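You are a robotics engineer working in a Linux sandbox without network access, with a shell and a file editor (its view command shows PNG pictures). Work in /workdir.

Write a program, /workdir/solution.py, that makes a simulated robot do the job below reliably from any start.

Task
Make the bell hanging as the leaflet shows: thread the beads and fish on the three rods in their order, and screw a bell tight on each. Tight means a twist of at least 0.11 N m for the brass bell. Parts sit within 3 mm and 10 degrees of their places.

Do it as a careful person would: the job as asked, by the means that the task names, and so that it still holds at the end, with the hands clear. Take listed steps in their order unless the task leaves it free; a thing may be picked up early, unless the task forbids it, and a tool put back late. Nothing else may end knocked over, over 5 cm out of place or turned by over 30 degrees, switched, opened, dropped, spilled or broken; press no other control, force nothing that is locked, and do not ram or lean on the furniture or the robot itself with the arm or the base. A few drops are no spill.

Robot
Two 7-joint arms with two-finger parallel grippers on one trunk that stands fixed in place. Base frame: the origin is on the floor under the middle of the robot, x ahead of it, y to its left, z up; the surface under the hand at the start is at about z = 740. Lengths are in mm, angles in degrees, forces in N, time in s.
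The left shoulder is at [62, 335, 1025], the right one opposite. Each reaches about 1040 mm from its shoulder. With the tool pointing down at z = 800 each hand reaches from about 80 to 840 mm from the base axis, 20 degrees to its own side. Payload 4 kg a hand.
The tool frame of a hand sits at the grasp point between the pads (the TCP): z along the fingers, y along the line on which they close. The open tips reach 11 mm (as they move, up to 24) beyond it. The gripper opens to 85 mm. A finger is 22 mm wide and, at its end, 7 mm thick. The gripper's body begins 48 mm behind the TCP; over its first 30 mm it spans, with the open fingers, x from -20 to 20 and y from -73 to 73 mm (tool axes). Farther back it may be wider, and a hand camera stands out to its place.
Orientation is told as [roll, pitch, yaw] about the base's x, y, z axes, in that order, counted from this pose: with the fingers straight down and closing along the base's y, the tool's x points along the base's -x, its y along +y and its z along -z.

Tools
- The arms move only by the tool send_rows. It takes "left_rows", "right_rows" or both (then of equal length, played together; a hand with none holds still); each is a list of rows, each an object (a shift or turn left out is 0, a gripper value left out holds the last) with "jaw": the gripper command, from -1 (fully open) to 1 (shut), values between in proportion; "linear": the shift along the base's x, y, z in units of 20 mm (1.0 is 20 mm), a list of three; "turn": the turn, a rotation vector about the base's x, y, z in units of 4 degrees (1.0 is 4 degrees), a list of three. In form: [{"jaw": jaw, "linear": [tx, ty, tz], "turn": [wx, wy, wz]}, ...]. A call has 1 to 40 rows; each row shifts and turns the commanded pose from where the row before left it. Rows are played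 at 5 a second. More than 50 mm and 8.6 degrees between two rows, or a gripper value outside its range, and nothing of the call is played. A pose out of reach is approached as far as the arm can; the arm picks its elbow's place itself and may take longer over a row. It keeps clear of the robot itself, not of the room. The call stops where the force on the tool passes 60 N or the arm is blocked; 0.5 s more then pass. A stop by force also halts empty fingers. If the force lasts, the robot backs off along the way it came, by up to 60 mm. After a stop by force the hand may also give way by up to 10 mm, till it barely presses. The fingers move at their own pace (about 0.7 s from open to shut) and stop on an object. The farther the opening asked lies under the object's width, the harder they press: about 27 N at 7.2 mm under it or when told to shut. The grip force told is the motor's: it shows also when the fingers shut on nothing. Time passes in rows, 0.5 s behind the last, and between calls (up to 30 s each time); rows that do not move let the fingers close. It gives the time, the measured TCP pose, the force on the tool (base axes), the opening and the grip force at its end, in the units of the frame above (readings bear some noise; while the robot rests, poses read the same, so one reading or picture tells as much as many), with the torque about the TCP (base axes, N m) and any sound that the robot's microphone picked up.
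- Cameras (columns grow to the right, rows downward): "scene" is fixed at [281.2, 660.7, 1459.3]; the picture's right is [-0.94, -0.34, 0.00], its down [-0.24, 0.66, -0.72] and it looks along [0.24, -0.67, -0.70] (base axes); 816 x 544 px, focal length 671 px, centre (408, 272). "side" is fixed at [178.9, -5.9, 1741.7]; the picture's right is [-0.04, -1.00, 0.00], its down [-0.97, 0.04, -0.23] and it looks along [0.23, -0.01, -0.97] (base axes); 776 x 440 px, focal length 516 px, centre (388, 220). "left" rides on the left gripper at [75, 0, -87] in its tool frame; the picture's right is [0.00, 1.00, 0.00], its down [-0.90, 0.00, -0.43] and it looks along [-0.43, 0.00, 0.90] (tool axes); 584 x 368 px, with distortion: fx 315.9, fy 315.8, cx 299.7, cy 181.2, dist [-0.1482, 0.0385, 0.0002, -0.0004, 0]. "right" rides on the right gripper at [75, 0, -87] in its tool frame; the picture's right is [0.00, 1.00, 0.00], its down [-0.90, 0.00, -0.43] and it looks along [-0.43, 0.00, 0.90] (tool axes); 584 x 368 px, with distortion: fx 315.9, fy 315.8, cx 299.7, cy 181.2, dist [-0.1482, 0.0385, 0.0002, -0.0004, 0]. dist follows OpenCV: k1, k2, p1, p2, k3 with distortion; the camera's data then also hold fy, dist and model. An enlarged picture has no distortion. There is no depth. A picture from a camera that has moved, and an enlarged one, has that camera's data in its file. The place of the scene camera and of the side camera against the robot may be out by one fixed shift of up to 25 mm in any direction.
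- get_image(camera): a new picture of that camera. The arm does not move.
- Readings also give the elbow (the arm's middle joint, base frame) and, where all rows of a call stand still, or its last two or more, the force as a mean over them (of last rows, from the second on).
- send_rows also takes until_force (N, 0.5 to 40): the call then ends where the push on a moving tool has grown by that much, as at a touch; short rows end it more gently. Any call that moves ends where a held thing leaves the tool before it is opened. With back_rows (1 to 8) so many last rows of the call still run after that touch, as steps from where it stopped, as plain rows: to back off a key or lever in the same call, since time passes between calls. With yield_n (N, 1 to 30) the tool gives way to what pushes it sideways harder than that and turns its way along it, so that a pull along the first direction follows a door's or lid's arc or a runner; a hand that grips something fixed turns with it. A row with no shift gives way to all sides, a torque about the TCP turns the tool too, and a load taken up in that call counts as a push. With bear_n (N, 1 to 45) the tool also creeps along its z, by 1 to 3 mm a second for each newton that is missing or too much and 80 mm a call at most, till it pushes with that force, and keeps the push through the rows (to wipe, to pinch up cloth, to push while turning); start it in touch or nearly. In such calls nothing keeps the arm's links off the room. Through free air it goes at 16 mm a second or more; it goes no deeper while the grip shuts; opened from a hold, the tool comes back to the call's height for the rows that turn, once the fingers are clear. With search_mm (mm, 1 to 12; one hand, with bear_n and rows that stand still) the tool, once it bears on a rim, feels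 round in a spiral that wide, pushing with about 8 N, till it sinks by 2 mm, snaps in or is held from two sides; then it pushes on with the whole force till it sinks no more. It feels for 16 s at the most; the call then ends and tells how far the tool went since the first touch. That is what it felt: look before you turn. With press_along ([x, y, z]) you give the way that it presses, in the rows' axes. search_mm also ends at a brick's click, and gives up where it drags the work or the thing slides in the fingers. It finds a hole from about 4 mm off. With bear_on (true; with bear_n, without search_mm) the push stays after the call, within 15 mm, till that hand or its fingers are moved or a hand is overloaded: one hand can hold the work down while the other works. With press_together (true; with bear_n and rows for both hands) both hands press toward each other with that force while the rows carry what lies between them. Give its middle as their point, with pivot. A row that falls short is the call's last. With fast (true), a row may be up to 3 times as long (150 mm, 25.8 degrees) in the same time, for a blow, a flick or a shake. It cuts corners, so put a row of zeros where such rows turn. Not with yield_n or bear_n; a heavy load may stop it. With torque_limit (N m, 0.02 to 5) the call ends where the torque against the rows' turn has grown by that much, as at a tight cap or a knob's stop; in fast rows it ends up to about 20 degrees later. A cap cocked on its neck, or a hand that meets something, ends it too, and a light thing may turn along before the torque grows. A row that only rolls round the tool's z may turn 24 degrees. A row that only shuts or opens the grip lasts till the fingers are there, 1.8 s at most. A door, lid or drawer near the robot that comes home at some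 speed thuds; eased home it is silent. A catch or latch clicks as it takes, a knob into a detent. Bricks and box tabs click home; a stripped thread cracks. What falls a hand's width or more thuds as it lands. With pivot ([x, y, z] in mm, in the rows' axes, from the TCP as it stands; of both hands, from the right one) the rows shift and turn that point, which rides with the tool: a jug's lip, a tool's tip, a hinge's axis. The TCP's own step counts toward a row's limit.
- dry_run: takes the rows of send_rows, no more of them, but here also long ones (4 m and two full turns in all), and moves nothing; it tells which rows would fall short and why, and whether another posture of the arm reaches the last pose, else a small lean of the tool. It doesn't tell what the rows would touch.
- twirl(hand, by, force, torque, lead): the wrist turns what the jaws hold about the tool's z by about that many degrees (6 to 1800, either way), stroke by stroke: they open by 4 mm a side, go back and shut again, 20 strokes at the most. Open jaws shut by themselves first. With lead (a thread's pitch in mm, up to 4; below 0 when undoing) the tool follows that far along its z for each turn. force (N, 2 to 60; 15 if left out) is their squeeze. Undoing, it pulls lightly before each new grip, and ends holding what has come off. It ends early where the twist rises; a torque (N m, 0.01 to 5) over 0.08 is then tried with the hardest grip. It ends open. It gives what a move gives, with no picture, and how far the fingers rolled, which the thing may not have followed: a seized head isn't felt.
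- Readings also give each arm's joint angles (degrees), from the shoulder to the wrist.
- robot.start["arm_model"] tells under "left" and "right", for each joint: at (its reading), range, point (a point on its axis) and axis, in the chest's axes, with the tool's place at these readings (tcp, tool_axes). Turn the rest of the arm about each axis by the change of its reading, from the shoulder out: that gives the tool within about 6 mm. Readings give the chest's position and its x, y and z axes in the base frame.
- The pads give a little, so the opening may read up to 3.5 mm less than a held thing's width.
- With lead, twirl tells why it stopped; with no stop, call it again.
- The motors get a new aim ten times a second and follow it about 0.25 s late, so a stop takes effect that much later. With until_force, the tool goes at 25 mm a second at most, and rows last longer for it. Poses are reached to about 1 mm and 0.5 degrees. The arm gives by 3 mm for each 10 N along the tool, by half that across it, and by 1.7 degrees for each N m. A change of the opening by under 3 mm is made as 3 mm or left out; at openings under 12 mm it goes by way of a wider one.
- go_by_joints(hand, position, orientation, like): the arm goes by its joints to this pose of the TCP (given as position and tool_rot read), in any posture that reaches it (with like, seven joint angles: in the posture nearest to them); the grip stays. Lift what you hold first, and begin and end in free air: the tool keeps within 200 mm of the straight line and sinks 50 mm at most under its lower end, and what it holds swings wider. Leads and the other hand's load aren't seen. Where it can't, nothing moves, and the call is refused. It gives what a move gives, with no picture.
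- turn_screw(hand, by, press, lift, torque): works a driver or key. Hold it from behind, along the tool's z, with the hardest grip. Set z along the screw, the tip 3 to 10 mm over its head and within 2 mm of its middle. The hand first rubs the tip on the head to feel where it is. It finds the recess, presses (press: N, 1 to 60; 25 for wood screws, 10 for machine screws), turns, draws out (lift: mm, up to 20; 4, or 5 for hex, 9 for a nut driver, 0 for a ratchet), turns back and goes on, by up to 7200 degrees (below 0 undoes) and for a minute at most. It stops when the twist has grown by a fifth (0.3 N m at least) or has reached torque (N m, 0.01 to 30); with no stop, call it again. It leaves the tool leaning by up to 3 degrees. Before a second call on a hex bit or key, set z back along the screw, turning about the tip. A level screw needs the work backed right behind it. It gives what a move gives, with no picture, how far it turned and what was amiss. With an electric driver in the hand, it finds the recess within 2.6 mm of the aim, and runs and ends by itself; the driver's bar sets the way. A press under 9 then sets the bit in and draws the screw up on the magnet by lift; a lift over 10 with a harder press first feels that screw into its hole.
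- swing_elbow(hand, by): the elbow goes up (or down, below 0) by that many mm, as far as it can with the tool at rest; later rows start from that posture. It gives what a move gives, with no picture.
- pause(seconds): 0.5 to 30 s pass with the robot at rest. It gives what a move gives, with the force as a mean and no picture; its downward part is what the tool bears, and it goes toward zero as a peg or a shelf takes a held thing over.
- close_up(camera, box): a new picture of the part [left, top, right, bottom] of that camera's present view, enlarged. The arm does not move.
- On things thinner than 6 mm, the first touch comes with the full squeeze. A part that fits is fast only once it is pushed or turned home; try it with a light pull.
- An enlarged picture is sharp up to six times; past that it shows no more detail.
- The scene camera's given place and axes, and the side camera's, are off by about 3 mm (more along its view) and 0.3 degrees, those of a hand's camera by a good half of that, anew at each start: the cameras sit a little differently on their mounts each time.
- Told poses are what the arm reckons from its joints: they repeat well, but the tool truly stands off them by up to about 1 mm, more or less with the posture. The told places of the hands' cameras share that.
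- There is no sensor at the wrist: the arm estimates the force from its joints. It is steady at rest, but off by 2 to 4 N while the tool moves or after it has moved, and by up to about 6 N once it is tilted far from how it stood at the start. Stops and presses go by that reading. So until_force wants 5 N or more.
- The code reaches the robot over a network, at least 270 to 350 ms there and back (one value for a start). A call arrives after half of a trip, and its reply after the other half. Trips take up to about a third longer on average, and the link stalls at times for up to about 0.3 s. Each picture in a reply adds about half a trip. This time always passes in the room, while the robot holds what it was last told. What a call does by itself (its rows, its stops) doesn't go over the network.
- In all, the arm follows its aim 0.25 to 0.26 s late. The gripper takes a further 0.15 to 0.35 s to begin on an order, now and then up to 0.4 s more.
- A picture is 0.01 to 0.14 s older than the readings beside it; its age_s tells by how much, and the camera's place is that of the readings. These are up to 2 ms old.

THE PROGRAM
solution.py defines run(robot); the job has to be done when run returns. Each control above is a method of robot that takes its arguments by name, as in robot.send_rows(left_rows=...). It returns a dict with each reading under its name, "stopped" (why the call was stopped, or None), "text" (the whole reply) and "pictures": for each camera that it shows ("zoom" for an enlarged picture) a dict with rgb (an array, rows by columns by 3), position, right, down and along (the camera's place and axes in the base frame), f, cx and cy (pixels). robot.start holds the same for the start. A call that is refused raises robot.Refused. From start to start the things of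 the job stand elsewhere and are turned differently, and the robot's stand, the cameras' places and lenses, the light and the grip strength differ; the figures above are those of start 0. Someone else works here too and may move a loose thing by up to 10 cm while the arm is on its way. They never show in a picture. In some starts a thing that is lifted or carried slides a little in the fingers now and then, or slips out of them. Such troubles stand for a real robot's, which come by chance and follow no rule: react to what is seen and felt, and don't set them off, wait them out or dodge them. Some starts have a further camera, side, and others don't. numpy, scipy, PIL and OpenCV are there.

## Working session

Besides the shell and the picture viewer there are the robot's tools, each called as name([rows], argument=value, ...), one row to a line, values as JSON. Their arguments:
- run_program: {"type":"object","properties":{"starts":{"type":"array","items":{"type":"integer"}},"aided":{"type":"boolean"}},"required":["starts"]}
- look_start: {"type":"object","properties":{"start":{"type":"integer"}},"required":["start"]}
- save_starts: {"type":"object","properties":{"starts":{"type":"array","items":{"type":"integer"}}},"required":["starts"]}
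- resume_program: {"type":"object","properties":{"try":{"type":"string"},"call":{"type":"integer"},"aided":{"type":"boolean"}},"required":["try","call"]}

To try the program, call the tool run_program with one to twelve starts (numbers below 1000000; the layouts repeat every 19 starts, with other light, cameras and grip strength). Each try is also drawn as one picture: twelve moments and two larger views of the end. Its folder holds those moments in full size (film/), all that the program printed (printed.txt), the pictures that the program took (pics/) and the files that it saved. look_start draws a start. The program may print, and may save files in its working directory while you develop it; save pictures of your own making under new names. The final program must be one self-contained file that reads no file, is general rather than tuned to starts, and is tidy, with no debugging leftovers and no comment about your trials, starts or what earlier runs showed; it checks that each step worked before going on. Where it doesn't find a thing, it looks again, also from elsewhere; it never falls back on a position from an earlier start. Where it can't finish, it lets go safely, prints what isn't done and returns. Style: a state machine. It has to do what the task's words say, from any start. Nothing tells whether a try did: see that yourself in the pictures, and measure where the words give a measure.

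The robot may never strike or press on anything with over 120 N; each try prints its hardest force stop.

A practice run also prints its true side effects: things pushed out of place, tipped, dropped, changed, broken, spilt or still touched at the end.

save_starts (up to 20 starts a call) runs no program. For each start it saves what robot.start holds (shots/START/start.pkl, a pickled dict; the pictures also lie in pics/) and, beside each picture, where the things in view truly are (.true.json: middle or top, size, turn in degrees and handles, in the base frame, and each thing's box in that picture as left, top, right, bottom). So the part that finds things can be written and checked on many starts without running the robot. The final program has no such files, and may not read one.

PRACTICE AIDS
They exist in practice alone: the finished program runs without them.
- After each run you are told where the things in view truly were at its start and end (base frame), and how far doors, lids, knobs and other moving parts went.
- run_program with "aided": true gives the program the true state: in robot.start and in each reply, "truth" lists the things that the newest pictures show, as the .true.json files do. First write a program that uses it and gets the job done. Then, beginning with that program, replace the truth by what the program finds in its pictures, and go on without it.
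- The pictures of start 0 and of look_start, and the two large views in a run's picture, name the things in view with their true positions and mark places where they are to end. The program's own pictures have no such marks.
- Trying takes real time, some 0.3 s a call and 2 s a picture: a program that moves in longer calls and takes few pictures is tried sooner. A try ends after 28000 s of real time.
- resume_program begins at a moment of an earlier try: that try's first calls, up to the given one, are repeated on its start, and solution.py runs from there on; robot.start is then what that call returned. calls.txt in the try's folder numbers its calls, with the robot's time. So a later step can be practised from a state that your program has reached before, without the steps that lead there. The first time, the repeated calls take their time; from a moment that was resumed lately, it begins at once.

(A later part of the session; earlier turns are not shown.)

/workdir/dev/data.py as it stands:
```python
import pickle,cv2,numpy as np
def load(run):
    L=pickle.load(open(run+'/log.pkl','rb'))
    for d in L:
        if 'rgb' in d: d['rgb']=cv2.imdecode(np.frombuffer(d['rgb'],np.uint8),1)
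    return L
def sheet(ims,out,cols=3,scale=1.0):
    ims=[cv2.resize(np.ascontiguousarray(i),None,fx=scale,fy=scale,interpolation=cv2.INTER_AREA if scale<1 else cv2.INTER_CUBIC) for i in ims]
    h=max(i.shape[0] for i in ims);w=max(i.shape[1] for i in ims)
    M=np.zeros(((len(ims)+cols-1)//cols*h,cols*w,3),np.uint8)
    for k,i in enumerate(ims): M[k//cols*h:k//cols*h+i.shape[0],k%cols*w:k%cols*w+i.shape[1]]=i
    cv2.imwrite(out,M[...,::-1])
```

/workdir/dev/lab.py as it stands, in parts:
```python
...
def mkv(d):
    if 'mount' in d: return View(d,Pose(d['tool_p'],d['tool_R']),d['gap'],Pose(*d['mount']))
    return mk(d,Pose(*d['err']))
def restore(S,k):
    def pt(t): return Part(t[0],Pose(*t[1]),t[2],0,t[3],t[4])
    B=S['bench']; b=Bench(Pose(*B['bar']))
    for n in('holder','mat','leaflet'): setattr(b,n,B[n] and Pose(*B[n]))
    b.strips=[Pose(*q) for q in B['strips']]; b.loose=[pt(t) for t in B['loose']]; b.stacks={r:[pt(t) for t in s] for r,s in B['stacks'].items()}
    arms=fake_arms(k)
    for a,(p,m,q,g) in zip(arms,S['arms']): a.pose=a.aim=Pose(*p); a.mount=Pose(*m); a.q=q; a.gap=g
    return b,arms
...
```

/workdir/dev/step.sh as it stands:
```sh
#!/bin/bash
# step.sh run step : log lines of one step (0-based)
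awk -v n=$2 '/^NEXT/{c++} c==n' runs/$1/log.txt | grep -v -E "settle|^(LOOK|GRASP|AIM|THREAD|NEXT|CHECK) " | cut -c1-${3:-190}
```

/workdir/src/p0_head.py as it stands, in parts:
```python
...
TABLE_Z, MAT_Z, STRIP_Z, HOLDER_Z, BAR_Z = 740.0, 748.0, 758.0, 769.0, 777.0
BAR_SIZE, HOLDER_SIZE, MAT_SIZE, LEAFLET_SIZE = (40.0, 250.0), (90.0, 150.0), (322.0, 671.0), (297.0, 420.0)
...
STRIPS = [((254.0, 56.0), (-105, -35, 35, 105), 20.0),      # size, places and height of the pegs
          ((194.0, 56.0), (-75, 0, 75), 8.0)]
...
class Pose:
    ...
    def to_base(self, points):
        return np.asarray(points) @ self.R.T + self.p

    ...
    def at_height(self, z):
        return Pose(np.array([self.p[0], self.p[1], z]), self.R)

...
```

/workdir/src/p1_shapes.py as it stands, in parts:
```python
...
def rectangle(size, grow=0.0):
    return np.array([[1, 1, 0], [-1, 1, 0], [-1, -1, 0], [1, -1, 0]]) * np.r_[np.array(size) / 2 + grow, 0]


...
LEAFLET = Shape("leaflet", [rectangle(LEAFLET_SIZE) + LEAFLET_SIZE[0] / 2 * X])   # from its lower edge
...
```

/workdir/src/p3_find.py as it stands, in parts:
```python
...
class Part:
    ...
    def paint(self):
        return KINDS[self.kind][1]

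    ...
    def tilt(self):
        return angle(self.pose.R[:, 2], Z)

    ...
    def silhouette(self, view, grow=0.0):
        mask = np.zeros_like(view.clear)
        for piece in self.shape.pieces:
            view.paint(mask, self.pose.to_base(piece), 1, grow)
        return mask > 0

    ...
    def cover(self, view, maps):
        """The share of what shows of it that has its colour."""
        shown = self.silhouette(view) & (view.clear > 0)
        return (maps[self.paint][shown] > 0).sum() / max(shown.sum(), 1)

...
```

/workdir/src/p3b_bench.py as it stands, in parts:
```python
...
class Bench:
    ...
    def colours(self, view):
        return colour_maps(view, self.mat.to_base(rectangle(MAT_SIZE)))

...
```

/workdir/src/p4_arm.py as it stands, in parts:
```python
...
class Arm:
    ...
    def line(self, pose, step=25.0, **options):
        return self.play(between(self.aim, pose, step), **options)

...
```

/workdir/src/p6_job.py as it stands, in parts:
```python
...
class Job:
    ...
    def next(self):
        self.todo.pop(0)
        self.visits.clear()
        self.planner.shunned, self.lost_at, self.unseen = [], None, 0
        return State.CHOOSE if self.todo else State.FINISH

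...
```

```bash
cd /workdir && dev/step.sh 024_start99 10 170 | head -12; echo ...; dev/step.sh 024_start99 11 170 | head -50
```

```text
CHOOSE #789 t=1401 ('red bead', 'middle')
    !! choose -> SEARCH
SEARCH #789 t=1401 ('red bead', 'middle')
    loose 3 [('belbell', 611, -373, 766, 0.51), ('belbell', 412, -307, 768, 0.56), ('belbell', 481, -306, 776, 0.57)]
    !! search -> CHOOSE
CHOOSE #835 t=1498 ('red bead', 'middle')
    !! choose -> SEARCH
SEARCH #835 t=1498 ('red bead', 'middle')
    loose 3 [('belbell', 611, -373, 766, 0.51), ('belbell', 482, -307, 778, 0.57), ('belbell', 412, -312, 776, 0.52)]
    !! search -> CHOOSE
CHOOSE #862 t=1548 ('red bead', 'middle')
    !! choose -> SEARCH
...
CHOOSE #1045 t=1876 ('bell', 'left')
    bell [ 473.6 -306.5  768.5] tilt 1 yaw 3 sh 0.49  -> right left cost 0.1 lean 1 yaw 153 slant 0 w 33+11 cpu 0.5
    bell [ 481.7 -305.1  778.5] tilt 0 yaw -4 sh 0.66 | true d=[ 0.7 -0.1  0.5] yaw -156.0 tilt 0 -> right left cost 0.1 lean 0 yaw 146 slant 0 w 33+11 cpu 2.1
    fit v264 bell [ 482.  -305.3  778.3] tilt 0 yaw -4 sh 0.81 moved [ 0.3 -0.1 -0.2] | true d=[ 1.  -0.3  0.3] yaw -156.0 tilt 0
    hold v266 gap 33.2 held [ 0.5 -0.4 23.9] d [ 0.5 -0.4  0.2] dturn [-0.2  0.6 -0. ] slant 1 sh 0.87 | true d=[ 0.9 -0.8  0.4] yaw -162.0 tilt 0
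    rod left [501.6  48.9 847.6] d [ 1.4 -0.4 -0.4]
    descent ok depth 4.0 lat(tool) [0.3 0.3] F [-0.6 -1.3  4.9]
    fit v267 bell [501.7  49.  863.5] tilt 0 yaw -90 sh 0.93 moved [-0.   0.   0.5] | true d=[ 1.7 -0.   0.5] yaw -162.0 tilt 0
TIGHTEN #1078 t=1935 
INSPECT #1078 t=1935 
    fit v269 green fish [500.8  43.6 808.7] tilt 0 yaw -93 sh 0.14 moved [0.  0.  0.2] | true d=[-4.2 -1.4  0.7] yaw -39.0 tilt 0
    fit v270 bell [501.5  49.6 862.9] tilt 0 yaw -92 sh 0.68 moved [0.4 0.2 2.9] | true d=[ 1.5  0.6 -0.1] yaw -162.0 tilt 0
    fit v271 orange fish [501.2 -46.5 808.8] tilt 0 yaw -90 sh 0.17 moved [ 0.1 -0.1  0.4] | true d=[ 3.2 -0.5  0.8] yaw -118.0 tilt 0
    fit v272 blue fish [501.7 -46.1 853.7] tilt 0 yaw -90 sh 0.75 moved [ 0.6  0.3 -0.8] | true d=[ 1.7 -0.1 -0.3] yaw -90.0 tilt 180
    fit v273 green fish [ 501.5 -136.6  808.6] tilt 1 yaw -92 sh 0.63 moved [ 0.6 -0.2  0.2] | true d=[ 1.5 -0.6  0.6] yaw -92.0 tilt 180
    !! inspect -> LOOSEN
LOOSEN #1088 t=1948 
INSPECT #1088 t=1948 
    fit v275 green fish [506.2  45.4 808.5] tilt 0 yaw -39 sh 0.61 moved [ 0.6 -0.2  0. ] | true d=[1.2 0.4 0.5] yaw -39.0 tilt 0
    fit v276 bell [501.3  49.4 863.2] tilt 0 yaw -94 sh 0.68 moved [0.2 0.2 0.4] | true d=[1.3 0.4 0.2] yaw -162.0 tilt 0
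    fit v277 orange fish [498.8 -45.8 809.5] tilt 0 yaw -118 sh 0.57 moved [0.3 0.  1. ] | true d=[0.8 0.2 1.5] yaw -118.0 tilt 0
    fit v278 blue fish [501.8 -46.2 853.9] tilt 1 yaw -90 sh 0.76 moved [ 0.6  0.3 -0.6] | true d=[ 1.8 -0.2 -0.1] yaw -90.0 tilt 180
    fit v279 green fish [ 501.5 -136.7  808.8] tilt 1 yaw -92 sh 0.64 moved [ 0.5 -0.2  0.3] | true d=[ 1.5 -0.7  0.8] yaw -92.0 tilt 180
    !! inspect -> STRAIGHTEN
STRAIGHTEN #1097 t=1957 
    stop send_rows #1101 stopped in row 16 (right hand): the force on the tool changed by as much as was asked; the commanded pose now  [469.4  42.2 814.7]   [-1.6  3.4  
INSPECT #1102 t=1973 
    fit v281 green fish [502.4  42.8 808.4] tilt 0 yaw -78 sh 0.17 moved [ 0.2 -0.4 -0.1] | true d=[-2.6 -1.2  0.4] yaw -45.0 tilt 0
    fit v282 bell [501.1  49.1 863. ] tilt 0 yaw -85 sh 0.68 moved [ 0.1  0.2 -0.3] | true d=[ 1.1  0.1 -0. ] yaw -162.0 tilt 0
    fit v283 orange fish [498.4 -46.1 809.2] tilt 0 yaw -118 sh 0.57 moved [0.3 0.1 0.7] | true d=[ 0.4 -0.1  1.2] yaw -118.0 tilt 0
    fit v284 blue fish [501.5 -46.6 853.6] tilt 1 yaw -90 sh 0.75 moved [ 0.6  0.3 -0.9] | true d=[ 1.5  0.4 -0.4] yaw -90.0 tilt 180
    fit v285 green fish [ 501.1 -137.   808.5] tilt 1 yaw -92 sh 0.64 moved [ 0.5 -0.2  0.1] | true d=[ 1.1 -0.   0.5] yaw -92.0 tilt 180
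    !! inspect -> STRAIGHTEN
STRAIGHTEN #1111 t=1979 
    stop send_rows #1115 stopped in row 16 (right hand): the force on the tool changed by as much as was asked; the commanded pose now  [466.4  41.7 813.3]   [ 0.2  4.5 -
INSPECT #1116 t=1996 
    fit v287 green fish [502.2  40.7 808.4] tilt 0 yaw -81 sh 0.17 moved [ 0.2 -0.3 -0.1] | true d=[-2.8 -1.3  0.4] yaw -47.0 tilt 0
    fit v288 bell [501.3  46.9 863.3] tilt 0 yaw -86 sh 0.68 moved [0.2 0.1 0.4] | true d=[ 1.3 -0.1  0.3] yaw -162.0 tilt 0
    fit v289 orange fish [498.8 -48.4 809.6] tilt 0 yaw -118 sh 0.57 moved [ 0.3 -0.   1.1] | true d=[0.8 0.6 1.6] yaw -118.0 tilt 0
    fit v290 blue fish [501.8 -48.8 854. ] tilt 1 yaw -90 sh 0.76 moved [ 0.6  0.3 -0.5] | true d=[ 1.8  0.2 -0. ] yaw -90.0 tilt 180
    fit v291 green fish [ 501.6 -139.2  808.8] tilt 1 yaw -92 sh 0.63 moved [ 0.5 -0.2  0.3] | true d=[ 0.6 -0.2  0.8] yaw -92.0 tilt 180
    !! inspect -> STRAIGHTEN
STRAIGHTEN #1125 t=2002 
    stop send_rows #1129 stopped in row 13 (right hand): the force on the tool changed by as much as was asked; the commanded pose now  [458.9  36.9 812.3]   [-1.9  3.4 -
INSPECT #1130 t=2017 
    fit v293 green fish [502.   40.3 809. ] tilt 0 yaw -87 sh 0.15 moved [ 0.3 -0.5  0.5] | true d=[-4.  -2.7  1. ] yaw -43.0 tilt 0
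    fit v294 bell [501.5  46.9 863. ] tilt 0 yaw -86 sh 0.68 moved [ 0.1  0.3 -0.3] | true d=[ 0.5  0.9 -0. ] yaw -162.0 tilt 0
    fit v295 orange fish [498.7 -48.5 809.3] tilt 0 yaw -118 sh 0.56 moved [0.2 0.  0.8] | true d=[0.7 0.5 1.3] yaw -118.0 tilt 0
    fit v296 blue fish [501.7 -48.9 853.8] tilt 0 yaw -90 sh 0.75 moved [ 0.5  0.3 -0.7] | true d=[ 1.7  0.1 -0.2] yaw -90.0 tilt 180
    fit v297 green fish [ 501.2 -139.5  808.6] tilt 1 yaw -92 sh 0.64 moved [ 0.5 -0.2  0.1] | true d=[ 1.2 -0.5  0.6] yaw -93.0 tilt 180
```

```bash
cd /workdir && cat dev/show.py; dev/step.sh 024_start100 4 190 | head -64
```

```text
# show.py run out idx...   draws recorded views with fits
exec(open('/workdir/dev/lab.py').read())
if __name__=='__main__':
    L=load(sys.argv[1]); ims=[]
    for i in sys.argv[3:]:
        raw=i.endswith('r'); d=L[int(i.rstrip('r'))]; v=mkv(d)
        items=[] if raw else [(KINDS[k][0],Pose(p,R)) for k,p,R in d['fits']]
        if d.get('tip') is not None and not raw: items.append((rod_shape(0,8),Pose(d['tip']-8*Z)))
        im=draw(v,items); cv2.putText(im,f"{i} {d['tag']} {d['side']}",(5,15),0,.5,(255,255,0),1); ims.append(im)
    sheet(ims,sys.argv[2],cols=min(3,len(ims)) if len(ims)!=4 else 2)
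CHOOSE #293 t=497 ('orange fish', 'middle')
    orange fish [482.8 409.3 760. ] tilt 21 yaw 45 sh 0.86  -> left middle cost 2.8 lean 21 yaw -133 slant 0 w 14+11 cpu 0.4
    orange fish [480.8 408.2 759.8] tilt 19 yaw 45 sh 0.81 | true d=[-0.2 -0.8 -0.2] yaw 45.0 tilt 20 -> left middle cost 2.2 lean 19 yaw -134 slant 0 w 14+11 cpu 2.0
    fit v75 orange fish [481.1 408.9 760.4] tilt 20 yaw 45 sh 0.86 moved [0.2 0.7 0.5] | true d=[ 0.1 -0.1  0.4] yaw 45.0 tilt 20
    hold v77 gap 14.0 held [-2.2  0.  20.5] d [-0.2  0.  -2.3] dturn [-0.5  0.3  0.2] slant 1 sh 0.74 | true d=[-0.3 -0.6  1.3] yaw -90.0 tilt 1
    rod middle [449.8  59.8 893.9] d [ 0.2 -0.8 -0.1]
    stop send_rows #316 None [444.7 114.3 947.6]   [1.3 0.6 0.8] {'heard': 'thud'} .0, 1.0]]
heard: thud
    HOOK DROP at [ -5.   56.8 150.1] bar [449.7  59.7 777. ]
SEARCH #317 t=536 ('orange fish', 'middle')
    loose 9 [('blufish', 263, 68, 761, 0.62), ('belbell', 359, -222, 777, 0.53), ('belbell', 276, -256, 766, 0.46), ('yelbead', 272, 204, 755, 0.59), ('yelbead', 297, 326, 758, 0.64), ('whib
    !! search -> CHOOSE
CHOOSE #324 t=547 ('orange fish', 'middle')
    !! choose -> SEARCH
SEARCH #324 t=547 ('orange fish', 'middle')
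    loose 10 
    !! search -> CHOOSE
CHOOSE #328 t=555 ('orange fish', 'middle')
    orange fish [392.7 120.5 757.5] tilt 81 yaw 24 sh 0.75  -> left middle cost 29.5 lean 10 yaw 21 slant 90 w 29+11 cpu 1.7
    orange fish [392.7 120.5 757.5] tilt 81 yaw 24 sh 0.75 | true d=[ 3.7  4.5 -7.5] yaw 24.0 tilt 71 -> left middle cost 29.3 lean 10 yaw 21 slant 90 w 29+11 cpu 3.2
    fit v84 orange fish [394.5 119.3 757.7] tilt 81 yaw 24 sh 0.30 moved [ 1.8 -1.2  0.1] | true d=[ 5.5  3.3 -7.3] yaw 24.0 tilt 71
    !! grasp -> LOOK
    orange fish [392.7 120.5 757.5] tilt 81 yaw 24 sh 0.75 | true d=[ 3.7  4.5 -7.5] yaw 24.0 tilt 71 -> left middle cost 29.3 lean 10 yaw 21 slant 90 w 29+11 cpu 3.1
    fit v88 orange fish [394.1 119.7 757.6] tilt 81 yaw 23 sh 0.24 moved [ 1.3 -0.7  0. ] | true d=[ 5.1  3.7 -7.4] yaw 24.0 tilt 71
    !! grasp -> LOOK
    orange fish [392.7 120.5 757.5] tilt 81 yaw 24 sh 0.75 | true d=[ 3.7  4.5 -7.5] yaw 24.0 tilt 71 -> left middle cost 29.3 lean 10 yaw 21 slant 90 w 29+11 cpu 3.0
    fit v92 orange fish [394.  119.4 757.7] tilt 81 yaw 24 sh 0.27 moved [ 1.3 -1.   0.1] | true d=[ 5.   3.4 -7.3] yaw 24.0 tilt 71
    !! grasp -> LOOK
    !! look -> SEARCH
SEARCH #372 t=620 ('orange fish', 'middle')
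    loose 9 [('blufish', 263, 68, 761, 0.62), ('belbell', 359, -222, 777, 0.53), ('belbell', 276, -256, 766, 0.46), ('yelbead', 297, 326, 758, 0.64), ('whibead', 335, -169, 755, 0.66), ('red
    !! search -> CHOOSE
CHOOSE #379 t=630 ('orange fish', 'middle')
    !! choose -> SEARCH
SEARCH #379 t=630 ('orange fish', 'middle')
    loose 9 [('blufish', 263, 68, 761, 0.62), ('yelbead', 297, 326, 758, 0.64), ('belbell', 380, -64, 770, 0.7), ('yelbead', 272, 204, 757, 0.76), ('belbell', 356, -223, 773, 0.57), ('belbel
    !! search -> CHOOSE
CHOOSE #408 t=686 ('orange fish', 'middle')
    !! choose -> SEARCH
SEARCH #408 t=686 ('orange fish', 'middle')
    loose 9 [('blufish', 263, 68, 761, 0.62), ('yelbead', 297, 326, 758, 0.64), ('belbell', 380, -64, 770, 0.7), ('yelbead', 272, 204, 757, 0.76), ('redbead', 474, 194, 758, 0.57), ('grefish
    !! search -> CHOOSE
CHOOSE #450 t=761 ('orange fish', 'middle')
    !! choose -> SEARCH
SEARCH #450 t=761 ('orange fish', 'middle')
    loose 10 
    !! search -> CHOOSE
CHOOSE #454 t=768 ('orange fish', 'middle')
    orange fish [392.1 120.7 756. ] tilt 81 yaw 29 sh 0.58  -> right middle cost 31.5 lean 10 yaw -152 slant 90 w 29+11 cpu 2.0
    orange fish [390.5 113.3 758.6] tilt 89 yaw 15 sh 0.47 | true d=[ 1.5 -2.7 -6.4] yaw 24.0 tilt 71 -> right middle cost 26.1 lean 3 yaw -165 slant 90 w 29+11 cpu 4.6
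    fit v123 orange fish [391.2 114.2 758.5] tilt 89 yaw 19 sh 0.37 moved [ 0.7  0.6 -0.1] | true d=[ 2.2 -1.8 -6.5] yaw 24.0 tilt 71
    !! aim -> SET_DOWN
SET_DOWN #470 t=797 
    hold v124 gap 30.8 held [ 2.9  0.4 16.2] d [-2.1  0.4 -2.8] dturn [-0.8 18.6  0.5] slant 89 sh 0.58 | true d=[ 0.1 -1.7 -1.4] yaw 14.0 tilt 81
GIVE_UP #476 t=809 
    SKIPPED ('orange fish', 'middle') [('green fish', [455.0, 146.0, 808.0], -37.0, 0), ('orange fish', [389.0, 114.0, 777.0], 14.0, 81), ('blue fish', [262.0, 74.0, 762.0], 95.0, 0), ('gree
```

```bash
cd /workdir && for a in "101 11" "101 12" "101 13" "97 11" "97 12"; do set -- $a; echo "=== $a"; dev/step.sh 024_start$1 $2 170 | grep -v -E "^    fit|^INSPECT|!! inspect" | head -24; done
```

```text
=== 101 11
CHOOSE #1286 t=2456 ('bell', 'left')
    bell [261.8 -39.6 760.8] tilt 5 yaw -1 sh 0.59  -> left left cost 0.3 lean 5 yaw 29 slant 0 w 33+11 cpu 0.3
    bell [258.6 -38.6 768.9] tilt 2 yaw 3 sh 0.74 | true d=[-1.4  0.4  0.9] yaw 4.0 tilt 0 -> left left cost 0.1 lean 2 yaw 33 slant 0 w 33+11 cpu 1.8
    hold v344 gap 33.3 held [ 1.2  0.3 23.8] d [1.2 0.3 0.1] dturn [-0.4 -1.4 -0. ] slant 1 sh 0.87 | true d=[-1.8 -0.7  1.5] yaw 10.0 tilt 2
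    rod left None d None
    !! aim -> AIM
    hold v346 gap 33.3 held [ 1.2  0.3 23.7] d [ 0.   0.  -0.1] dturn [-0.2  0.1 -0. ] slant 1 sh 0.86 | true d=[-1.7 -0.9  1.2] yaw 10.0 tilt 0
    rod left None d None
    !! aim -> FIND_BAR
FIND_BAR #1310 t=2493 
    !! find_bar -> FIND_BAR
FIND_BAR #1313 t=2500 
    !! find_bar -> FIND_BAR
FIND_BAR #1316 t=2505 
    !! find_bar -> FIND_BAR
FIND_BAR #1319 t=2510 
    !! find_bar -> FIND_BAR
FIND_BAR #1322 t=2514 
    !! find_bar -> FIND_BAR
FIND_BAR #1325 t=2518 
    !! find_bar -> FIND_BAR
FIND_BAR #1328 t=2523 
    !! find_bar -> FIND_BAR
GIVE_UP #1331 t=2528 
=== 101 12
CHOOSE #1337 t=2541 ('bell', 'right')
    bell [354.  -16.6 768.5] tilt 0 yaw -30 sh 0.00  -> left right cost 0.1 lean 0 yaw -0 slant 0 w 33+11 cpu 0.2
    bell [356.5 -16.5 768.6] tilt 2 yaw -7 sh 0.75 | true d=[-1.5  0.5  0.6] yaw -25.0 tilt 0 -> left right cost 0.2 lean 2 yaw -7 slant 0 w 33+11 cpu 1.8
    hold v360 gap 32.8 held [ 1.3  0.2 23.1] d [ 1.3  0.2 -0.5] dturn [-0.1 -1.4  0. ] slant 1 sh 0.84 | true d=[-1.7 -0.2  1.5] yaw -9.0 tilt 2
    rod right [449.3  21.3 847.8] d [ 0.8  0.2 -0.2]
    HOOK DROP at [ 28.6 -99.2 108.8] bar [449.7 111.4 777. ]
SEARCH #1360 t=2576 ('bell', 'right')
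    loose 4 [('belbell', 324, -137, 769, 0.64), ('belbell', 399, -104, 769, 0.66), ('belbell', 534, 4, 769, 0.75), ('redbead', 485, 197, 758, 0.58)]
    !! search -> CHOOSE
CHOOSE #1367 t=2585 ('bell', 'right')
    bell [ 398.7 -104.2  769.1] tilt 0 yaw 5 sh 0.66  -> left right cost 0.2 lean 0 yaw 5 slant 0 w 33+11 cpu 9.2
    bell [ 398.7 -104.2  769. ] tilt 1 yaw -2 sh 0.72 | true d=[-1.3  0.8  1. ] yaw 89.0 tilt 0 -> left right cost 0.2 lean 1 yaw -2 slant 0 w 33+11 cpu 1.6
    hold v368 gap 33.3 held [ 0.8 -0.  23.8] d [ 0.8 -0.   0.2] dturn [ 0.7 -1.   0. ] slant 1 sh 0.85 | true d=[-1.4  0.3  1.5] yaw 100.0 tilt 2
    rod right [448.9  21.3 847.9] d [-0.3 -0.  -0.1]
    descent STOP depth 3.5 lat(tool) [ 0.2 -0.5] F [-0.9 -1.5  2.7]
    NOT SEEN right 1 v369
    NOT SEEN right 1 v370
    NOT SEEN right 1 v371
    !! check -> SEARCH
SEARCH #1402 t=2650 ('bell', 'right')
    loose 3 [('belbell', 324, -137, 769, 0.64), ('redbead', 485, 197, 758, 0.58), ('belbell', 533, 3, 768, 0.7)]
    !! search -> CHOOSE
CHOOSE #1409 t=2662 ('bell', 'right')
    bell [ 324.1 -136.9  768.7] tilt 2 yaw -3 sh 0.64  -> left right cost 0.8 lean 2 yaw 72 slant 0 w 33+11 cpu 9.6
=== 101 13
CHOOSE #1462 t=2754 ('bell', 'middle')
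    bell [354.  -16.6 768.5] tilt 0 yaw -90 sh 0.00  -> left middle cost 0.2 lean 0 yaw -15 slant 0 w 33+11 cpu 9.2
    bell [356.1 -16.9 768.7] tilt 0 yaw -1 sh 0.82 | true d=[-0.9  0.1  0.7] yaw -90.0 tilt 0 -> left middle cost 0.3 lean 0 yaw -1 slant 0 w 33+11 cpu 3.2
    hold v395 gap 33.6 held [ 1.7  0.2 30. ] d [1.7 0.2 6.4] dturn [-0.3  0.5  0.1] slant 1 sh 0.84 | true d=[-1.2 -0.9  0.7] yaw -60.0 tilt 1
    rod middle [450.  106.9 894.1] d [ 0.3 -4.5  0.1]
    descent ok depth 3.6 lat(tool) [0.1 0.1] F [-3.5 -0.7  8.4]
    NOT SEEN middle 4 v396
    NOT SEEN middle 4 v397
    NOT SEEN middle 4 v398
    !! check -> SEARCH
SEARCH #1499 t=2828 ('bell', 'middle')
    loose 2 [('belbell', 532, 3, 770, 0.87), ('redbead', 483, 196, 760, 0.47)]
    !! search -> CHOOSE
CHOOSE #1506 t=2841 ('bell', 'middle')
    bell [532.2   3.3 770. ] tilt 178 yaw -0 sh 0.87  -> left middle cost 31.7 lean 50 yaw 59 slant 130 w 33+11 cpu 8.9
    bell [532.9   3.7 769.4] tilt 179 yaw -4 sh 0.77 | true d=[-1.1 -0.3  1.4] yaw 148.0 tilt 180 -> left middle cost 31.3 lean 49 yaw 71 slant 130 w 33+11 cpu 11.1
    !! aim -> SET_DOWN
SET_DOWN #1522 t=2887 
    hold v405 gap 32.3 held [2.2 0.1 9.6] d [1.3 0.1 0.7] dturn [-0.   0.5  0. ] slant 131 sh 0.87 | true d=[-1.8 -0.2  1.6] yaw 147.0 tilt 180
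    stop send_rows #1525 None [359.  -21.4 789.7]   [-2.   1.7  1.7] {'heard': 'thud, thud'} .0, 1.0]]
heard: thud, thud
CHOOSE #1528 t=2899 ('bell', 'middle')
    bell [358.  -17.6 766.6] tilt 90 yaw -15 sh 0.00  -> left middle cost 15.2 lean 40 yaw 75 slant 50 w 33+11 cpu 0.6
    bell [359.6 -18.1 765. ] tilt 69 yaw 165 sh 0.55 | true d=[-1.4 -0.1  1. ] yaw 170.0 tilt 70 -> left middle cost 6.8 lean 41 yaw 65 slant 30 w 33+11 cpu 3.0
=== 97 11
CHOOSE #1343 t=2342 ('bell', 'left')
    bell [329.8  22.2 768.5] tilt 1 yaw -5 sh 0.62  -> right left cost 0.1 lean 1 yaw 145 slant 0 w 33+11 cpu 0.3
    bell [330.4  22.9 768.4] tilt 1 yaw 2 sh 0.79 | true d=[ 0.4 -0.1  0.4] yaw -78.0 tilt 0 -> right left cost 0.1 lean 1 yaw 152 slant 0 w 33+11 cpu 1.9
    hold v360 gap 32.8 held [ 0.5 -0.2 23. ] d [ 0.5 -0.2 -0.6] dturn [ 0.4  0.4 -0. ] slant 1 sh 0.83 | true d=[-0.  -0.2  1.2] yaw -69.0 tilt 0
    rod left None d None
    !! aim -> AIM
    hold v362 gap 32.8 held [ 0.6 -0.2 23. ] d [ 0.1 -0.  -0.1] dturn [ 0.1  0.1 -0. ] slant 1 sh 0.83 | true d=[ 1.3 -0.3  0.9] yaw -69.0 tilt 1
    rod left None d None
    !! aim -> FIND_BAR
FIND_BAR #1367 t=2375 
    !! find_bar -> AIM
    hold v365 gap 32.8 held [ 1.5 -0.2 20.7] d [ 0.9  0.1 -2.2] dturn [-0.1 -1.  -0. ] slant 1 sh 0.73 | true d=[-1.6  0.5  3.5] yaw 131.0 tilt 1
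    rod left None d None
    !! aim -> AIM
    hold v367 gap 32.8 held [ 1.8 -0.2 20.5] d [ 0.3 -0.  -0.3] dturn [0.  0.3 0. ] slant 0 sh 0.67 | true d=[-2.7 -0.4  3.4] yaw 131.0 tilt 0
    rod left None d None
    !! aim -> FIND_BAR
FIND_BAR #1378 t=2396 
    !! find_bar -> AIM
    hold v370 gap 32.8 held [ 1.8 -0.2 20.4] d [ 0.  0. -0.] dturn [-0.1  0.  -0. ] slant 0 sh 0.68 | true d=[-2.3  0.1  3.7] yaw 132.0 tilt 0
    rod left None d None
    !! aim -> AIM
    hold v372 gap 32.8 held [ 1.8 -0.2 20.4] d [ 0.  0. -0.] dturn [-0.  0. -0.] slant 0 sh 0.68 | true d=[-2.3  0.1  4. ] yaw 132.0 tilt 0
    rod left None d None
=== 97 12
CHOOSE #1408 t=2448 ('bell', 'right')
    bell [339.2 -31.6 768.5] tilt 0 yaw -150 sh 0.00  -> right right cost 0.1 lean 0 yaw 0 slant 0 w 33+11 cpu 0.5
    bell [340.9 -32.3 768.6] tilt 2 yaw -3 sh 0.76 | true d=[-0.1 -0.3  0.6] yaw 131.0 tilt 0 -> right right cost 0.1 lean 2 yaw -3 slant 0 w 33+11 cpu 2.2
    hold v384 gap 32.0 held [-0.6 -0.1 23.6] d [-0.6 -0.1 -0.1] dturn [ 0. -1.  0.] slant 1 sh 0.80 | true d=[-1.3  0.6  1.3] yaw 125.0 tilt 2
    rod right [450.  -29.6 847.8] d [-0.   0.  -0.2]
    stop send_rows #1430 None [489.7 -20.  908.7]   [ 1.6 -1.9  2.8] {'heard': 'thud'} .0, 1.0]]
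heard: thud
    HOOK DROP at [ 40.4 -80.7 108.1] bar [449.8  60.5 777. ]
SEARCH #1431 t=2481 ('bell', 'right')
    loose 3 [('belbell', 323, -218, 780, 0.57), ('belbell', 419, -194, 764, 0.48), ('belbell', 594, -157, 754, 0.75)]
    !! search -> CHOOSE
CHOOSE #1438 t=2489 ('bell', 'right')
    bell [ 418.5 -193.8  764.3] tilt 6 yaw 6 sh 0.48  -> right right cost 0.6 lean 6 yaw -39 slant 0 w 33+11 cpu 0.6
    bell [ 416.6 -193.4  768.4] tilt 1 yaw -4 sh 0.79 | true d=[-0.4  0.6  0.4] yaw 149.0 tilt 0 -> right right cost 0.2 lean 1 yaw -34 slant 0 w 33+11 cpu 1.7
    hold v392 gap 33.2 held [ 0.8 -0.3 23.3] d [ 0.8 -0.3 -0.3] dturn [ 0.5 -0.5  0. ] slant 1 sh 0.71 | true d=[-0.1  0.3  0.8] yaw 142.0 tilt 1
    rod right [449.8 -29.4 848.4] d [-0.   0.1  0.4]
    descent STOP depth 4.1 lat(tool) [0.1 0.4] F [ 1.7 -0.7 -0.2]
    NOT SEEN right 2 v393
    NOT SEEN right 2 v394
    NOT SEEN right 2 v395
    !! check -> SEARCH
SEARCH #1473 t=2543 ('bell', 'right')
    loose 2 [('belbell', 323, -218, 780, 0.57), ('belbell', 594, -157, 754, 0.75)]
    !! search -> CHOOSE
```

```bash
cd /workdir && python dev/show.py runs/024_start100 view/a.png 78r 79r 81r 82r 83r 84 && python -c "
from PIL import Image; print(Image.open('view/a.png').size)"; cat src/p2_vision.py
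```

```text
(1752, 744)
# ---------------------------------------------------------------- pictures

FLAT = (0.1, 0.01, 0.01)     # the doubt in height and tilt of a thing that lies on a known level
STILL = (1, 1, 0.5, 1, 1, 2)  # the doubt in the pose of a part that has been measured and has not moved


def sample(image, uv):
    """The image at the pixel places uv (rows by columns by 2)."""
    uv = uv.astype(np.float32)
    return cv2.remap(image, uv[..., 0], uv[..., 1], cv2.INTER_LINEAR, borderMode=cv2.BORDER_REPLICATE)


class View:
    """An undistorted picture from a hand's camera, and where it was taken from."""

    def __init__(self, picture, tool, gap, mount):
        self.rgb = picture["rgb"].astype(np.float32) / 255
        self.f, self.centre = picture["f"], np.array([picture["cx"], picture["cy"]]) - 0.5
        self.tool, self.camera = tool, tool @ mount
        self.clear = np.zeros(self.rgb.shape[:2], np.uint8)
        self.clear[2:-2, 2:-2] = 1
        for low, high in hand_boxes(gap)[:8]:
            self.hide(tool.to_base(box_corners(low, high)))
        red, green, blue = cv2.split(cv2.GaussianBlur(self.rgb, (0, 0), 0.7))
        self.tones = cv2.merge([(red + green + blue) / 3, 1.3 * (red - green), (red + green) / 2 - blue])

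    def project(self, points):
        seen = self.camera.to_local(points)
        return seen[..., :2] / np.maximum(seen[..., 2:], 1.0) * self.f + self.centre

    def scale(self, point):
        """Pixels per mm at that point."""
        return self.f / max(self.camera.to_local(point)[2], 1.0)

    def on_level(self, uv, z):
        """Where the rays through the pixels meet the level z."""
        x = (np.asarray(uv, float) - self.centre) / self.f
        rays = np.concatenate([x, np.ones_like(x[..., :1])], -1) @ self.camera.R.T
        return self.camera.p + rays * (z - self.camera.p[2]) / np.minimum(rays[..., 2:], -1e-3)

    def paint(self, mask, points, value, grow=0.0):
        """Fills the picture of a convex thing, cut off 30 mm before the lens, and grow mm round it."""
        depths = self.camera.to_local(points)[:, 2] - 30
        cuts = [a + (b - a) * da / (da - db) for b, db in zip(points[depths <= 0], depths[depths <= 0])
                for a, da in zip(points[depths > 0], depths[depths > 0])]
        points = np.vstack([points[depths > 0], *cuts])
        if len(points):
            hull = cv2.convexHull(np.round(self.project(points)).astype(np.int32))
            cv2.fillConvexPoly(mask, hull, value)
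            if grow:
                width = 2 * grow * min(self.scale(points.mean(0)), 10.0)
                cv2.polylines(mask, [hull], True, value, max(1, int(width)))

    def hide(self, points, grow=0.0):
        """Marks what lies behind this convex thing as not to be seen."""
        self.paint(self.clear, points, 0, grow)

    def shows(self, uv):
        u, v = np.moveaxis(np.round(uv).astype(int), -1, 0)
        height, width = self.clear.shape
        return self.clear[np.clip(v, 0, height - 1), np.clip(u, 0, width - 1)] > 0


@dataclass
class Outline:
    """Samples of the edges that a shape shows in a view."""
    points: np.ndarray
    uv: np.ndarray
    normals: np.ndarray
    weights: np.ndarray
    lighter: np.ndarray
    outer: np.ndarray

    def only(self, keep):
        return Outline(*(a[keep] for a in vars(self).values()))


def outline(shape, pose, view, spacing=1.0):
    """The shape's edges, sampled every spacing mm; the normals point outward."""
    gap_px = spacing * view.scale(pose.p)
    hulls, lines = [], []
    for piece in shape.pieces:
        points = pose.to_base(piece)
        uv = view.project(points)
        order = cv2.convexHull(uv.astype(np.float32), returnPoints=False)[:, 0]
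        hulls.append(uv[order])
        lines.append((points[order], uv[order], 1.0, 0))
    to_camera = unit(pose.to_local(view.camera.p))
    for crease in shape.creases:
        if to_camera @ crease.facing > np.cos(np.radians(crease.seen_within)):
            points = pose.to_base(crease.line)
            uv = view.project(points)
            way = 1 if cv2.contourArea(uv.astype(np.float32), True) > 0 else -1
            lines.append((points[::way], uv[::way], crease.weight, crease.lighter))
    found = []
    for i, (points, uv, weight, lighter) in enumerate(lines):
        edges = np.roll(uv, -1, 0) - uv
        lengths = np.linalg.norm(edges, axis=1) + 1e-9
        ends = np.cumsum(lengths)
        count = max(int(ends[-1] / gap_px), 4)
        at = (np.arange(count) + 0.5) * ends[-1] / count
        k = np.searchsorted(ends, at)
        part = (1 - (ends[k] - at) / lengths[k])[:, None]
        places = points[k] + part * (points[(k + 1) % len(points)] - points[k])
        seen = view.project(places)
        keep = np.ones(count, bool)
        for j, hull in enumerate(hulls if i < len(hulls) else []):
            if j != i:
                outward = unit(np.roll(hull, -1, 0) - hull) @ [[0, -1], [1, 0]]
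                keep &= (seen @ outward.T - (hull * outward).sum(1)).max(1) > (-0.01 if j > i else 0.2)
        normals = (edges[k] / lengths[k, None]) @ [[0, -1], [1, 0]]
        found.append((places[keep], seen[keep], normals[keep],
                      *(np.full(keep.sum(), a) for a in (weight, lighter, i < len(hulls)))))
    return Outline(*map(np.concatenate, zip(*found)))


def nearest_edges(view, line, reach):
    """How far along its normal (pixels) each sample finds an edge, and how distinct that is (0 to 1)."""
    scale = view.scale(line.points.mean(0))
    stride = max(1.0, reach * scale / 12)
    half = int(max(reach * scale / stride, 2.0)) + 3
    offsets = np.arange(-half, half + 1) * stride
    across = line.uv[:, None] + offsets[:, None] * line.normals[:, None]
    along = stride * line.normals[:, None] @ [[0, -1], [1, 0]]
    tones = sum(sample(view.tones, across + k * along) for k in (-1, 0, 1)) / 3
    change = (tones[:, 2:] - tones[:, :-2]) / (0.1 + tones[:, :, :1].mean(1, keepdims=True))
    slope = np.where(line.lighter[:, None] == 0, np.linalg.norm(change, axis=2),
                     np.maximum(line.lighter[:, None] * change[..., 0], 0))
    before, middle, after = slope[:, :-2], slope[:, 1:-1], slope[:, 2:]
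    offsets = offsets[2:-2]
    merit = np.sqrt(middle) * ((middle >= before) & (middle > after))
    merit *= np.exp(-0.5 * (offsets / max(0.7 * reach * scale, 1.5)) ** 2)
    best = merit.argmax(1)
    a, b, c = (s[np.arange(len(best)), best] for s in (before, middle, after))
    shift = np.clip(0.5 * (a - c) / np.minimum(a - 2 * b + c, -1e-6), -0.5, 0.5)
    distinct = b ** 2 / (b ** 2 + 0.08 ** 2) * (merit.max(1) > 0)
    return offsets[best] + shift * stride, distinct


@dataclass
class Matches:
    """Edge samples, the way each has to move to meet the picture's edge, and by how much."""
    points: np.ndarray
    ways: np.ndarray
    misses: np.ndarray
    weights: np.ndarray
    hits: np.ndarray
    wanted: np.ndarray

    def rows(self, pivot):
        """How the misses answer to a shift and to a turn about the pivot."""
        return np.c_[self.ways, np.radians(np.cross(self.points - pivot, self.ways))]

    def share(self):
        """The share of the edges that the pictures bear out."""
        return self.hits.sum() / max(self.wanted.sum(), 1e-9)

    def merit(self):
        """The length of edge that is borne out, less what chance would give."""
        return self.hits.sum() - 0.25 * self.wanted.sum()


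def match(shapes, pose, views, reach, spacing=1.0):
    found = [(np.zeros((0, 3)),) * 2 + (np.zeros(0),) * 4]
    for view in views:
        for shape in shapes:
            line = outline(shape, pose, view, spacing)
            line = line.only(view.shows(line.uv))
            if len(line.uv) < 3:
                continue
            misses, distinct = nearest_edges(view, line, reach)
            depth = view.camera.to_local(line.points)[:, 2]
            misses *= depth / view.f
            x = (line.uv - view.centre) / view.f
            ways = np.c_[line.normals, -(line.normals * x).sum(1)] @ view.camera.R.T
            close = np.exp(-0.5 * (misses / np.maximum(0.35, 0.7 * depth / view.f)) ** 2)
            weights = line.weights * spacing
            found.append((line.points, ways, misses, weights * distinct, weights * distinct * close, weights))
    return Matches(*map(np.concatenate, zip(*found)))


def robust_step(rows, misses, weights, reach, stiffness, pull):
    """The least-squares step, held by a prior, that heeds only the misses that agree."""
    step = np.zeros(len(pull))
    for _ in range(4):
        w = weights / 0.5 ** 2 / (1 + ((misses - rows @ step) / (0.35 * reach)) ** 2) ** 2
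        step = np.linalg.solve(stiffness + rows.T @ (w[:, None] * rows),
                               stiffness @ pull + rows.T @ (w * misses))
    return step


def fit(shapes, pose, views, doubt, axes=np.eye(3), reach=3.0, spacing=1.0):
    """Moves the shapes, as one body, onto the edges in the views.

    doubt tells how far the pose may be out: three shifts and three turns, along axes.
    Returns the pose and how its edges match there.
    """
    frame = np.kron(np.eye(2), axes)
    stiffness = frame @ np.diag(np.asarray(doubt, float) ** -2) @ frame.T
    first = pose
    for span in np.r_[np.geomspace(reach, 0.6, 6), 0.6]:
        found = match(shapes, pose, views, span, spacing)
        pull = np.r_[first.p - pose.p, turn_of(first.R @ pose.R.T)]
        step = robust_step(found.rows(pose.p), found.misses, found.weights, span, stiffness, pull)
        pose = Pose(pose.p + step[:3], turn(step[3:]) @ pose.R)
    return pose, found


def calibrate(bar, mount, views):
    """Finds how a hand's camera truly sits on it from views of the bare bar, and the bar with it.

    Unknown are the bar's x, y and yaw, the camera's shift and turn in the tool frame, and for
    each view the little by which the tool stood off its told place.
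    Returns the bar, the camera in the tool frame, and the share of the edges that bear them out.
    """
    shapes = [BAR, *ROD_SHAPES.values()]
    doubt = np.r_[20, 20, 5, 3, 3, 4, 0.3, 0.3, 0.3, np.full(3 * len(views), 0.3)]
    x = np.zeros(len(doubt))
    for span in np.r_[np.geomspace(6.0, 0.7, 8), 0.7, 0.7]:
        pose = Pose(bar.p + [x[0], x[1], 0], turn(Z, x[2]) @ bar.R)
        true_mount = Pose(mount.p + x[3:6], turn(x[6:9]) @ mount.R)
        blocks, found = [], []
        for i, view in enumerate(views):
            view.camera = view.tool @ true_mount
            seen = match(shapes, pose.shifted(x[9 + 3 * i:12 + 3 * i]), [view], span, 2.0)
            block = np.zeros((len(seen.misses), len(x)))
            block[:, :3] = seen.rows(pose.p)[:, [0, 1, 5]]
            block[:, 3:9] = -seen.rows(view.camera.p) @ np.kron(np.eye(2), view.tool.R)
            block[:, 9 + 3 * i:12 + 3 * i] = seen.ways
            blocks.append(block)
            found.append(seen)
        x += robust_step(np.vstack(blocks), np.concatenate([f.misses for f in found]),
                         np.concatenate([f.weights for f in found]), span, np.diag(doubt ** -2), -x)
    return pose, true_mount, np.mean([f.share() for f in found])
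```

View /workdir/view/a.png

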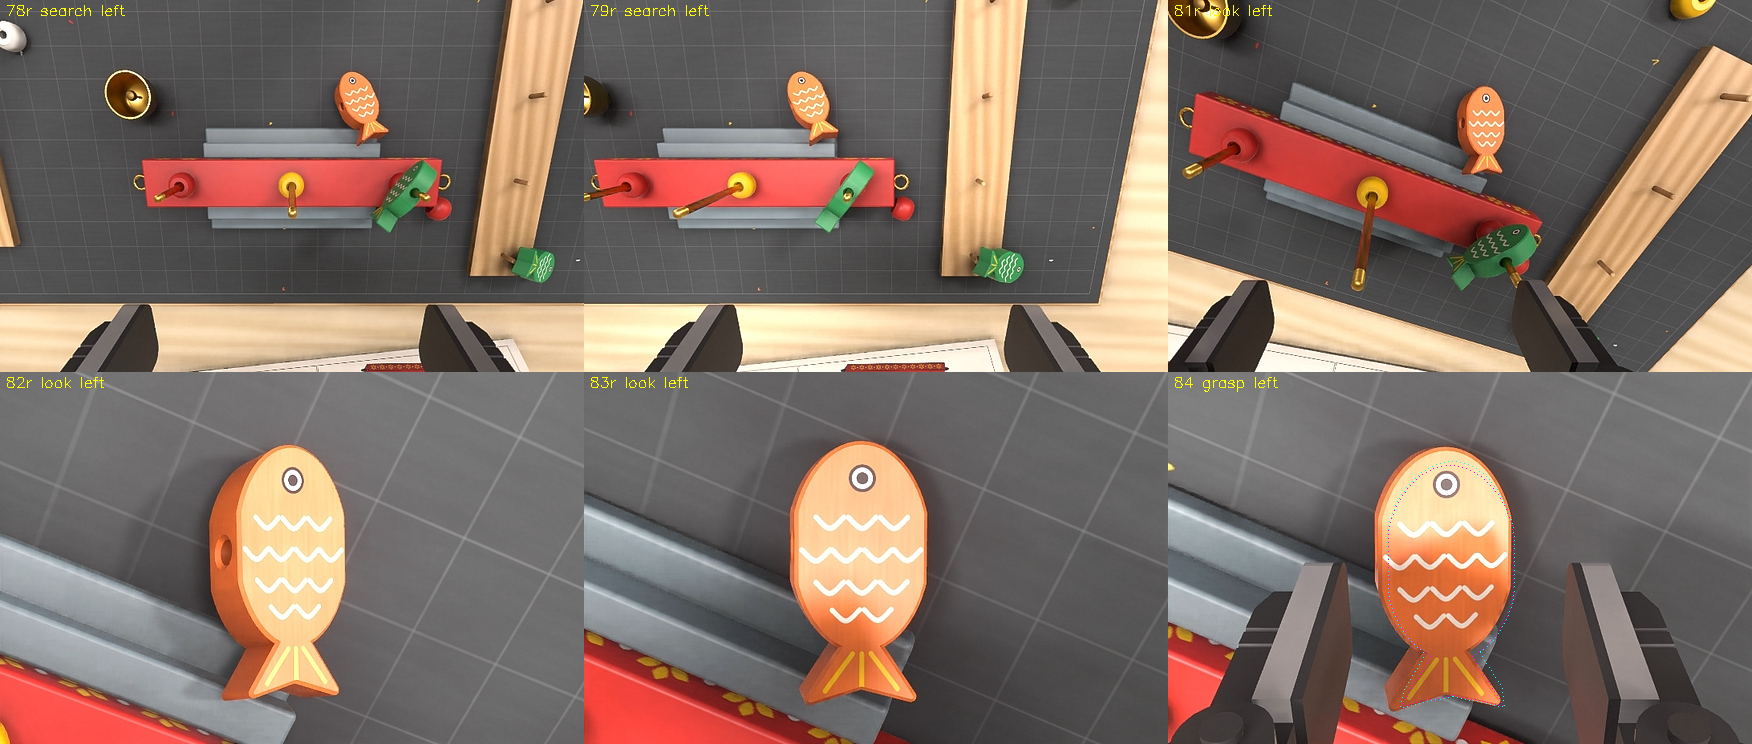

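```bash
cd /workdir && cat > /tmp/t30.py <<'P'
exec(open('/workdir/dev/lab.py').read())
import matplotlib
rows={'orange':[], 'wood':[], 'gold':[], 'bell':[]}
for r in sorted(glob.glob('runs/0[12][890]_*'))+sorted(glob.glob('runs/024_*')):
    try: L=load(r); S=pickle.load(open(r+'/snaps.pkl','rb'))
    except Exception: continue
    k=int(r.split('start')[1]); s=next((s for s in S if s['state']=='choose'),None)
    if s is None: continue
    b,_=restore(s,k)
    for i,d in enumerate(L):
        if d['tag']=='grasp' and d['fits'] and d['fits'][0][0] in('orange fish','yellow bead','bell'):
            v=mkv(d); kind,p,R=d['fits'][0]; part=Part(kind,Pose(p,R)); m=cv2.erode(part.silhouette(v).astype('u1'),np.ones((9,9)))>0
            px=cv2.GaussianBlur(v.rgb,(0,0),.8)[m&(v.clear>0)][::20]
            rows[{'orange fish':'orange','yellow bead':'gold','bell':'bell'}[kind]].append(px)
            if kind=='orange fish': print(r[-9:],i,round(part.tilt()),f"cover {part.cover(v,b.colours(v)):.2f}", end=' | ')
        if d['tag']=='survey' and i%2==0:
            v=mkv(d); rgb=cv2.GaussianBlur(v.rgb,(0,0),.8)
            for pose,(size,_,_) in zip(b.strips,STRIPS):
                m=np.zeros_like(v.clear); v.paint(m,pose.to_base(rectangle(size,-4)),1)
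                for part in b.loose: m[part.silhouette(v,6)]=0
                rows['wood'].append(rgb[(m&v.clear)>0][::40])
            m=np.zeros_like(v.clear); v.paint(m,b.mat.at_height(TABLE_Z).to_base(rectangle((400,900))+[40,0,0]),1); v.paint(m,b.mat.to_base(rectangle(MAT_SIZE,6)),0); v.paint(m,b.leaflet.to_base(LEAFLET.points),0,20)
            for part in b.loose: m[part.silhouette(v,6)]=0
            rows['wood'].append(rgb[(m&v.clear)>0][::100])
pickle.dump({k:np.vstack(v) for k,v in rows.items()},open('/tmp/px.pkl','wb'))
P
sed -i '/^import matplotlib/d' /tmp/t30.py; python /tmp/t30.py; python - <<'P'
import pickle,numpy as np,cv2
D=pickle.load(open('/tmp/px.pkl','rb')); ims=[]
for clip in (0,1):
    im=np.zeros((500,700,3),np.float32)
    for k,ch in (('orange',2),('wood',0),('gold',1)):
        px=D[k]; px=px[(px[:,0]>0.97)==clip]; h,s,v=cv2.split(cv2.cvtColor(px[None],cv2.COLOR_RGB2HSV)); h,s=h[0],s[0]
        H=np.histogram2d(s,h,bins=(100,140),range=((0,1),(0,70)))[0]; im[...,ch]=cv2.resize(np.log1p(H)/np.log1p(H.max()),(700,500),interpolation=0)
    im=(im*255).astype('u1')
    for x in range(0,70,10): cv2.line(im,(x*10,0),(x*10,500),(70,70,70)); cv2.putText(im,str(x),(x*10+2,12),0,.4,(255,255,255))
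    for y in range(0,10): cv2.line(im,(0,y*50),(700,y*50),(70,70,70)); cv2.putText(im,f".{y}",(2,y*50+24),0,.4,(255,255,255))
    ims.append(im)
cv2.imwrite('/workdir/view/a.png',np.hstack(ims))
P
```

```text
8_start48 58 91 cover 0.96 | 8_start48 63 90 cover 0.87 | 8_start48 68 1 cover 0.90 | 8_start48 74 0 cover 0.95 | 8_start54 51 0 cover 1.00 | 8_start58 51 0 cover 0.99 | 8_start61 51 20 cover 0.99 | 8_start65 51 1 cover 1.00 | 9_start63 51 0 cover 0.99 | 9_start64 51 0 cover 1.00 | 9_start64 57 90 cover 0.72 | 9_start64 62 90 cover 0.41 | 9_start64 67 0 cover 0.96 | 9_start66 51 1 cover 0.99 | 9_start68 51 1 cover 0.93 | 9_start70 51 20 cover 1.00 | 9_start70 58 0 cover 0.99 | 9_start71 57 1 cover 1.00 | 9_start77 51 0 cover 0.98 | 9_start78 51 0 cover 0.98 | 0_start82 51 0 cover 0.43 | 0_start85 58 1 cover 0.98 | 0_start88 62 0 cover 1.00 | 0_start89 51 20 cover 1.00 | 0_start91 51 1 cover 0.99 | 0_start93 51 0 cover 0.99 | 0_start94 54 0 cover 1.00 | 0_start96 51 0 cover 0.99 | _start100 75 20 cover 0.99 | _start100 84 81 cover 0.56 | _start100 88 81 cover 0.51 | _start100 92 81 cover 0.54 | _start100 123 89 cover 0.80 | _start101 80 0 cover 0.99 | _start102 78 1 cover 0.98 | _start102 86 90 cover 0.41 | _start102 91 1 cover 0.81 | 4_start97 90 2 cover 0.98 | 4_start97 103 0 cover 0.99 | 4_start98 75 88 cover 0.99 | 4_start98 80 0 cover 0.82 | 4_start99 87 19 cover 0.98 | 4_start99 95 91 cover 0.93 | 4_start99 100 0 cover 0.86 | 
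```

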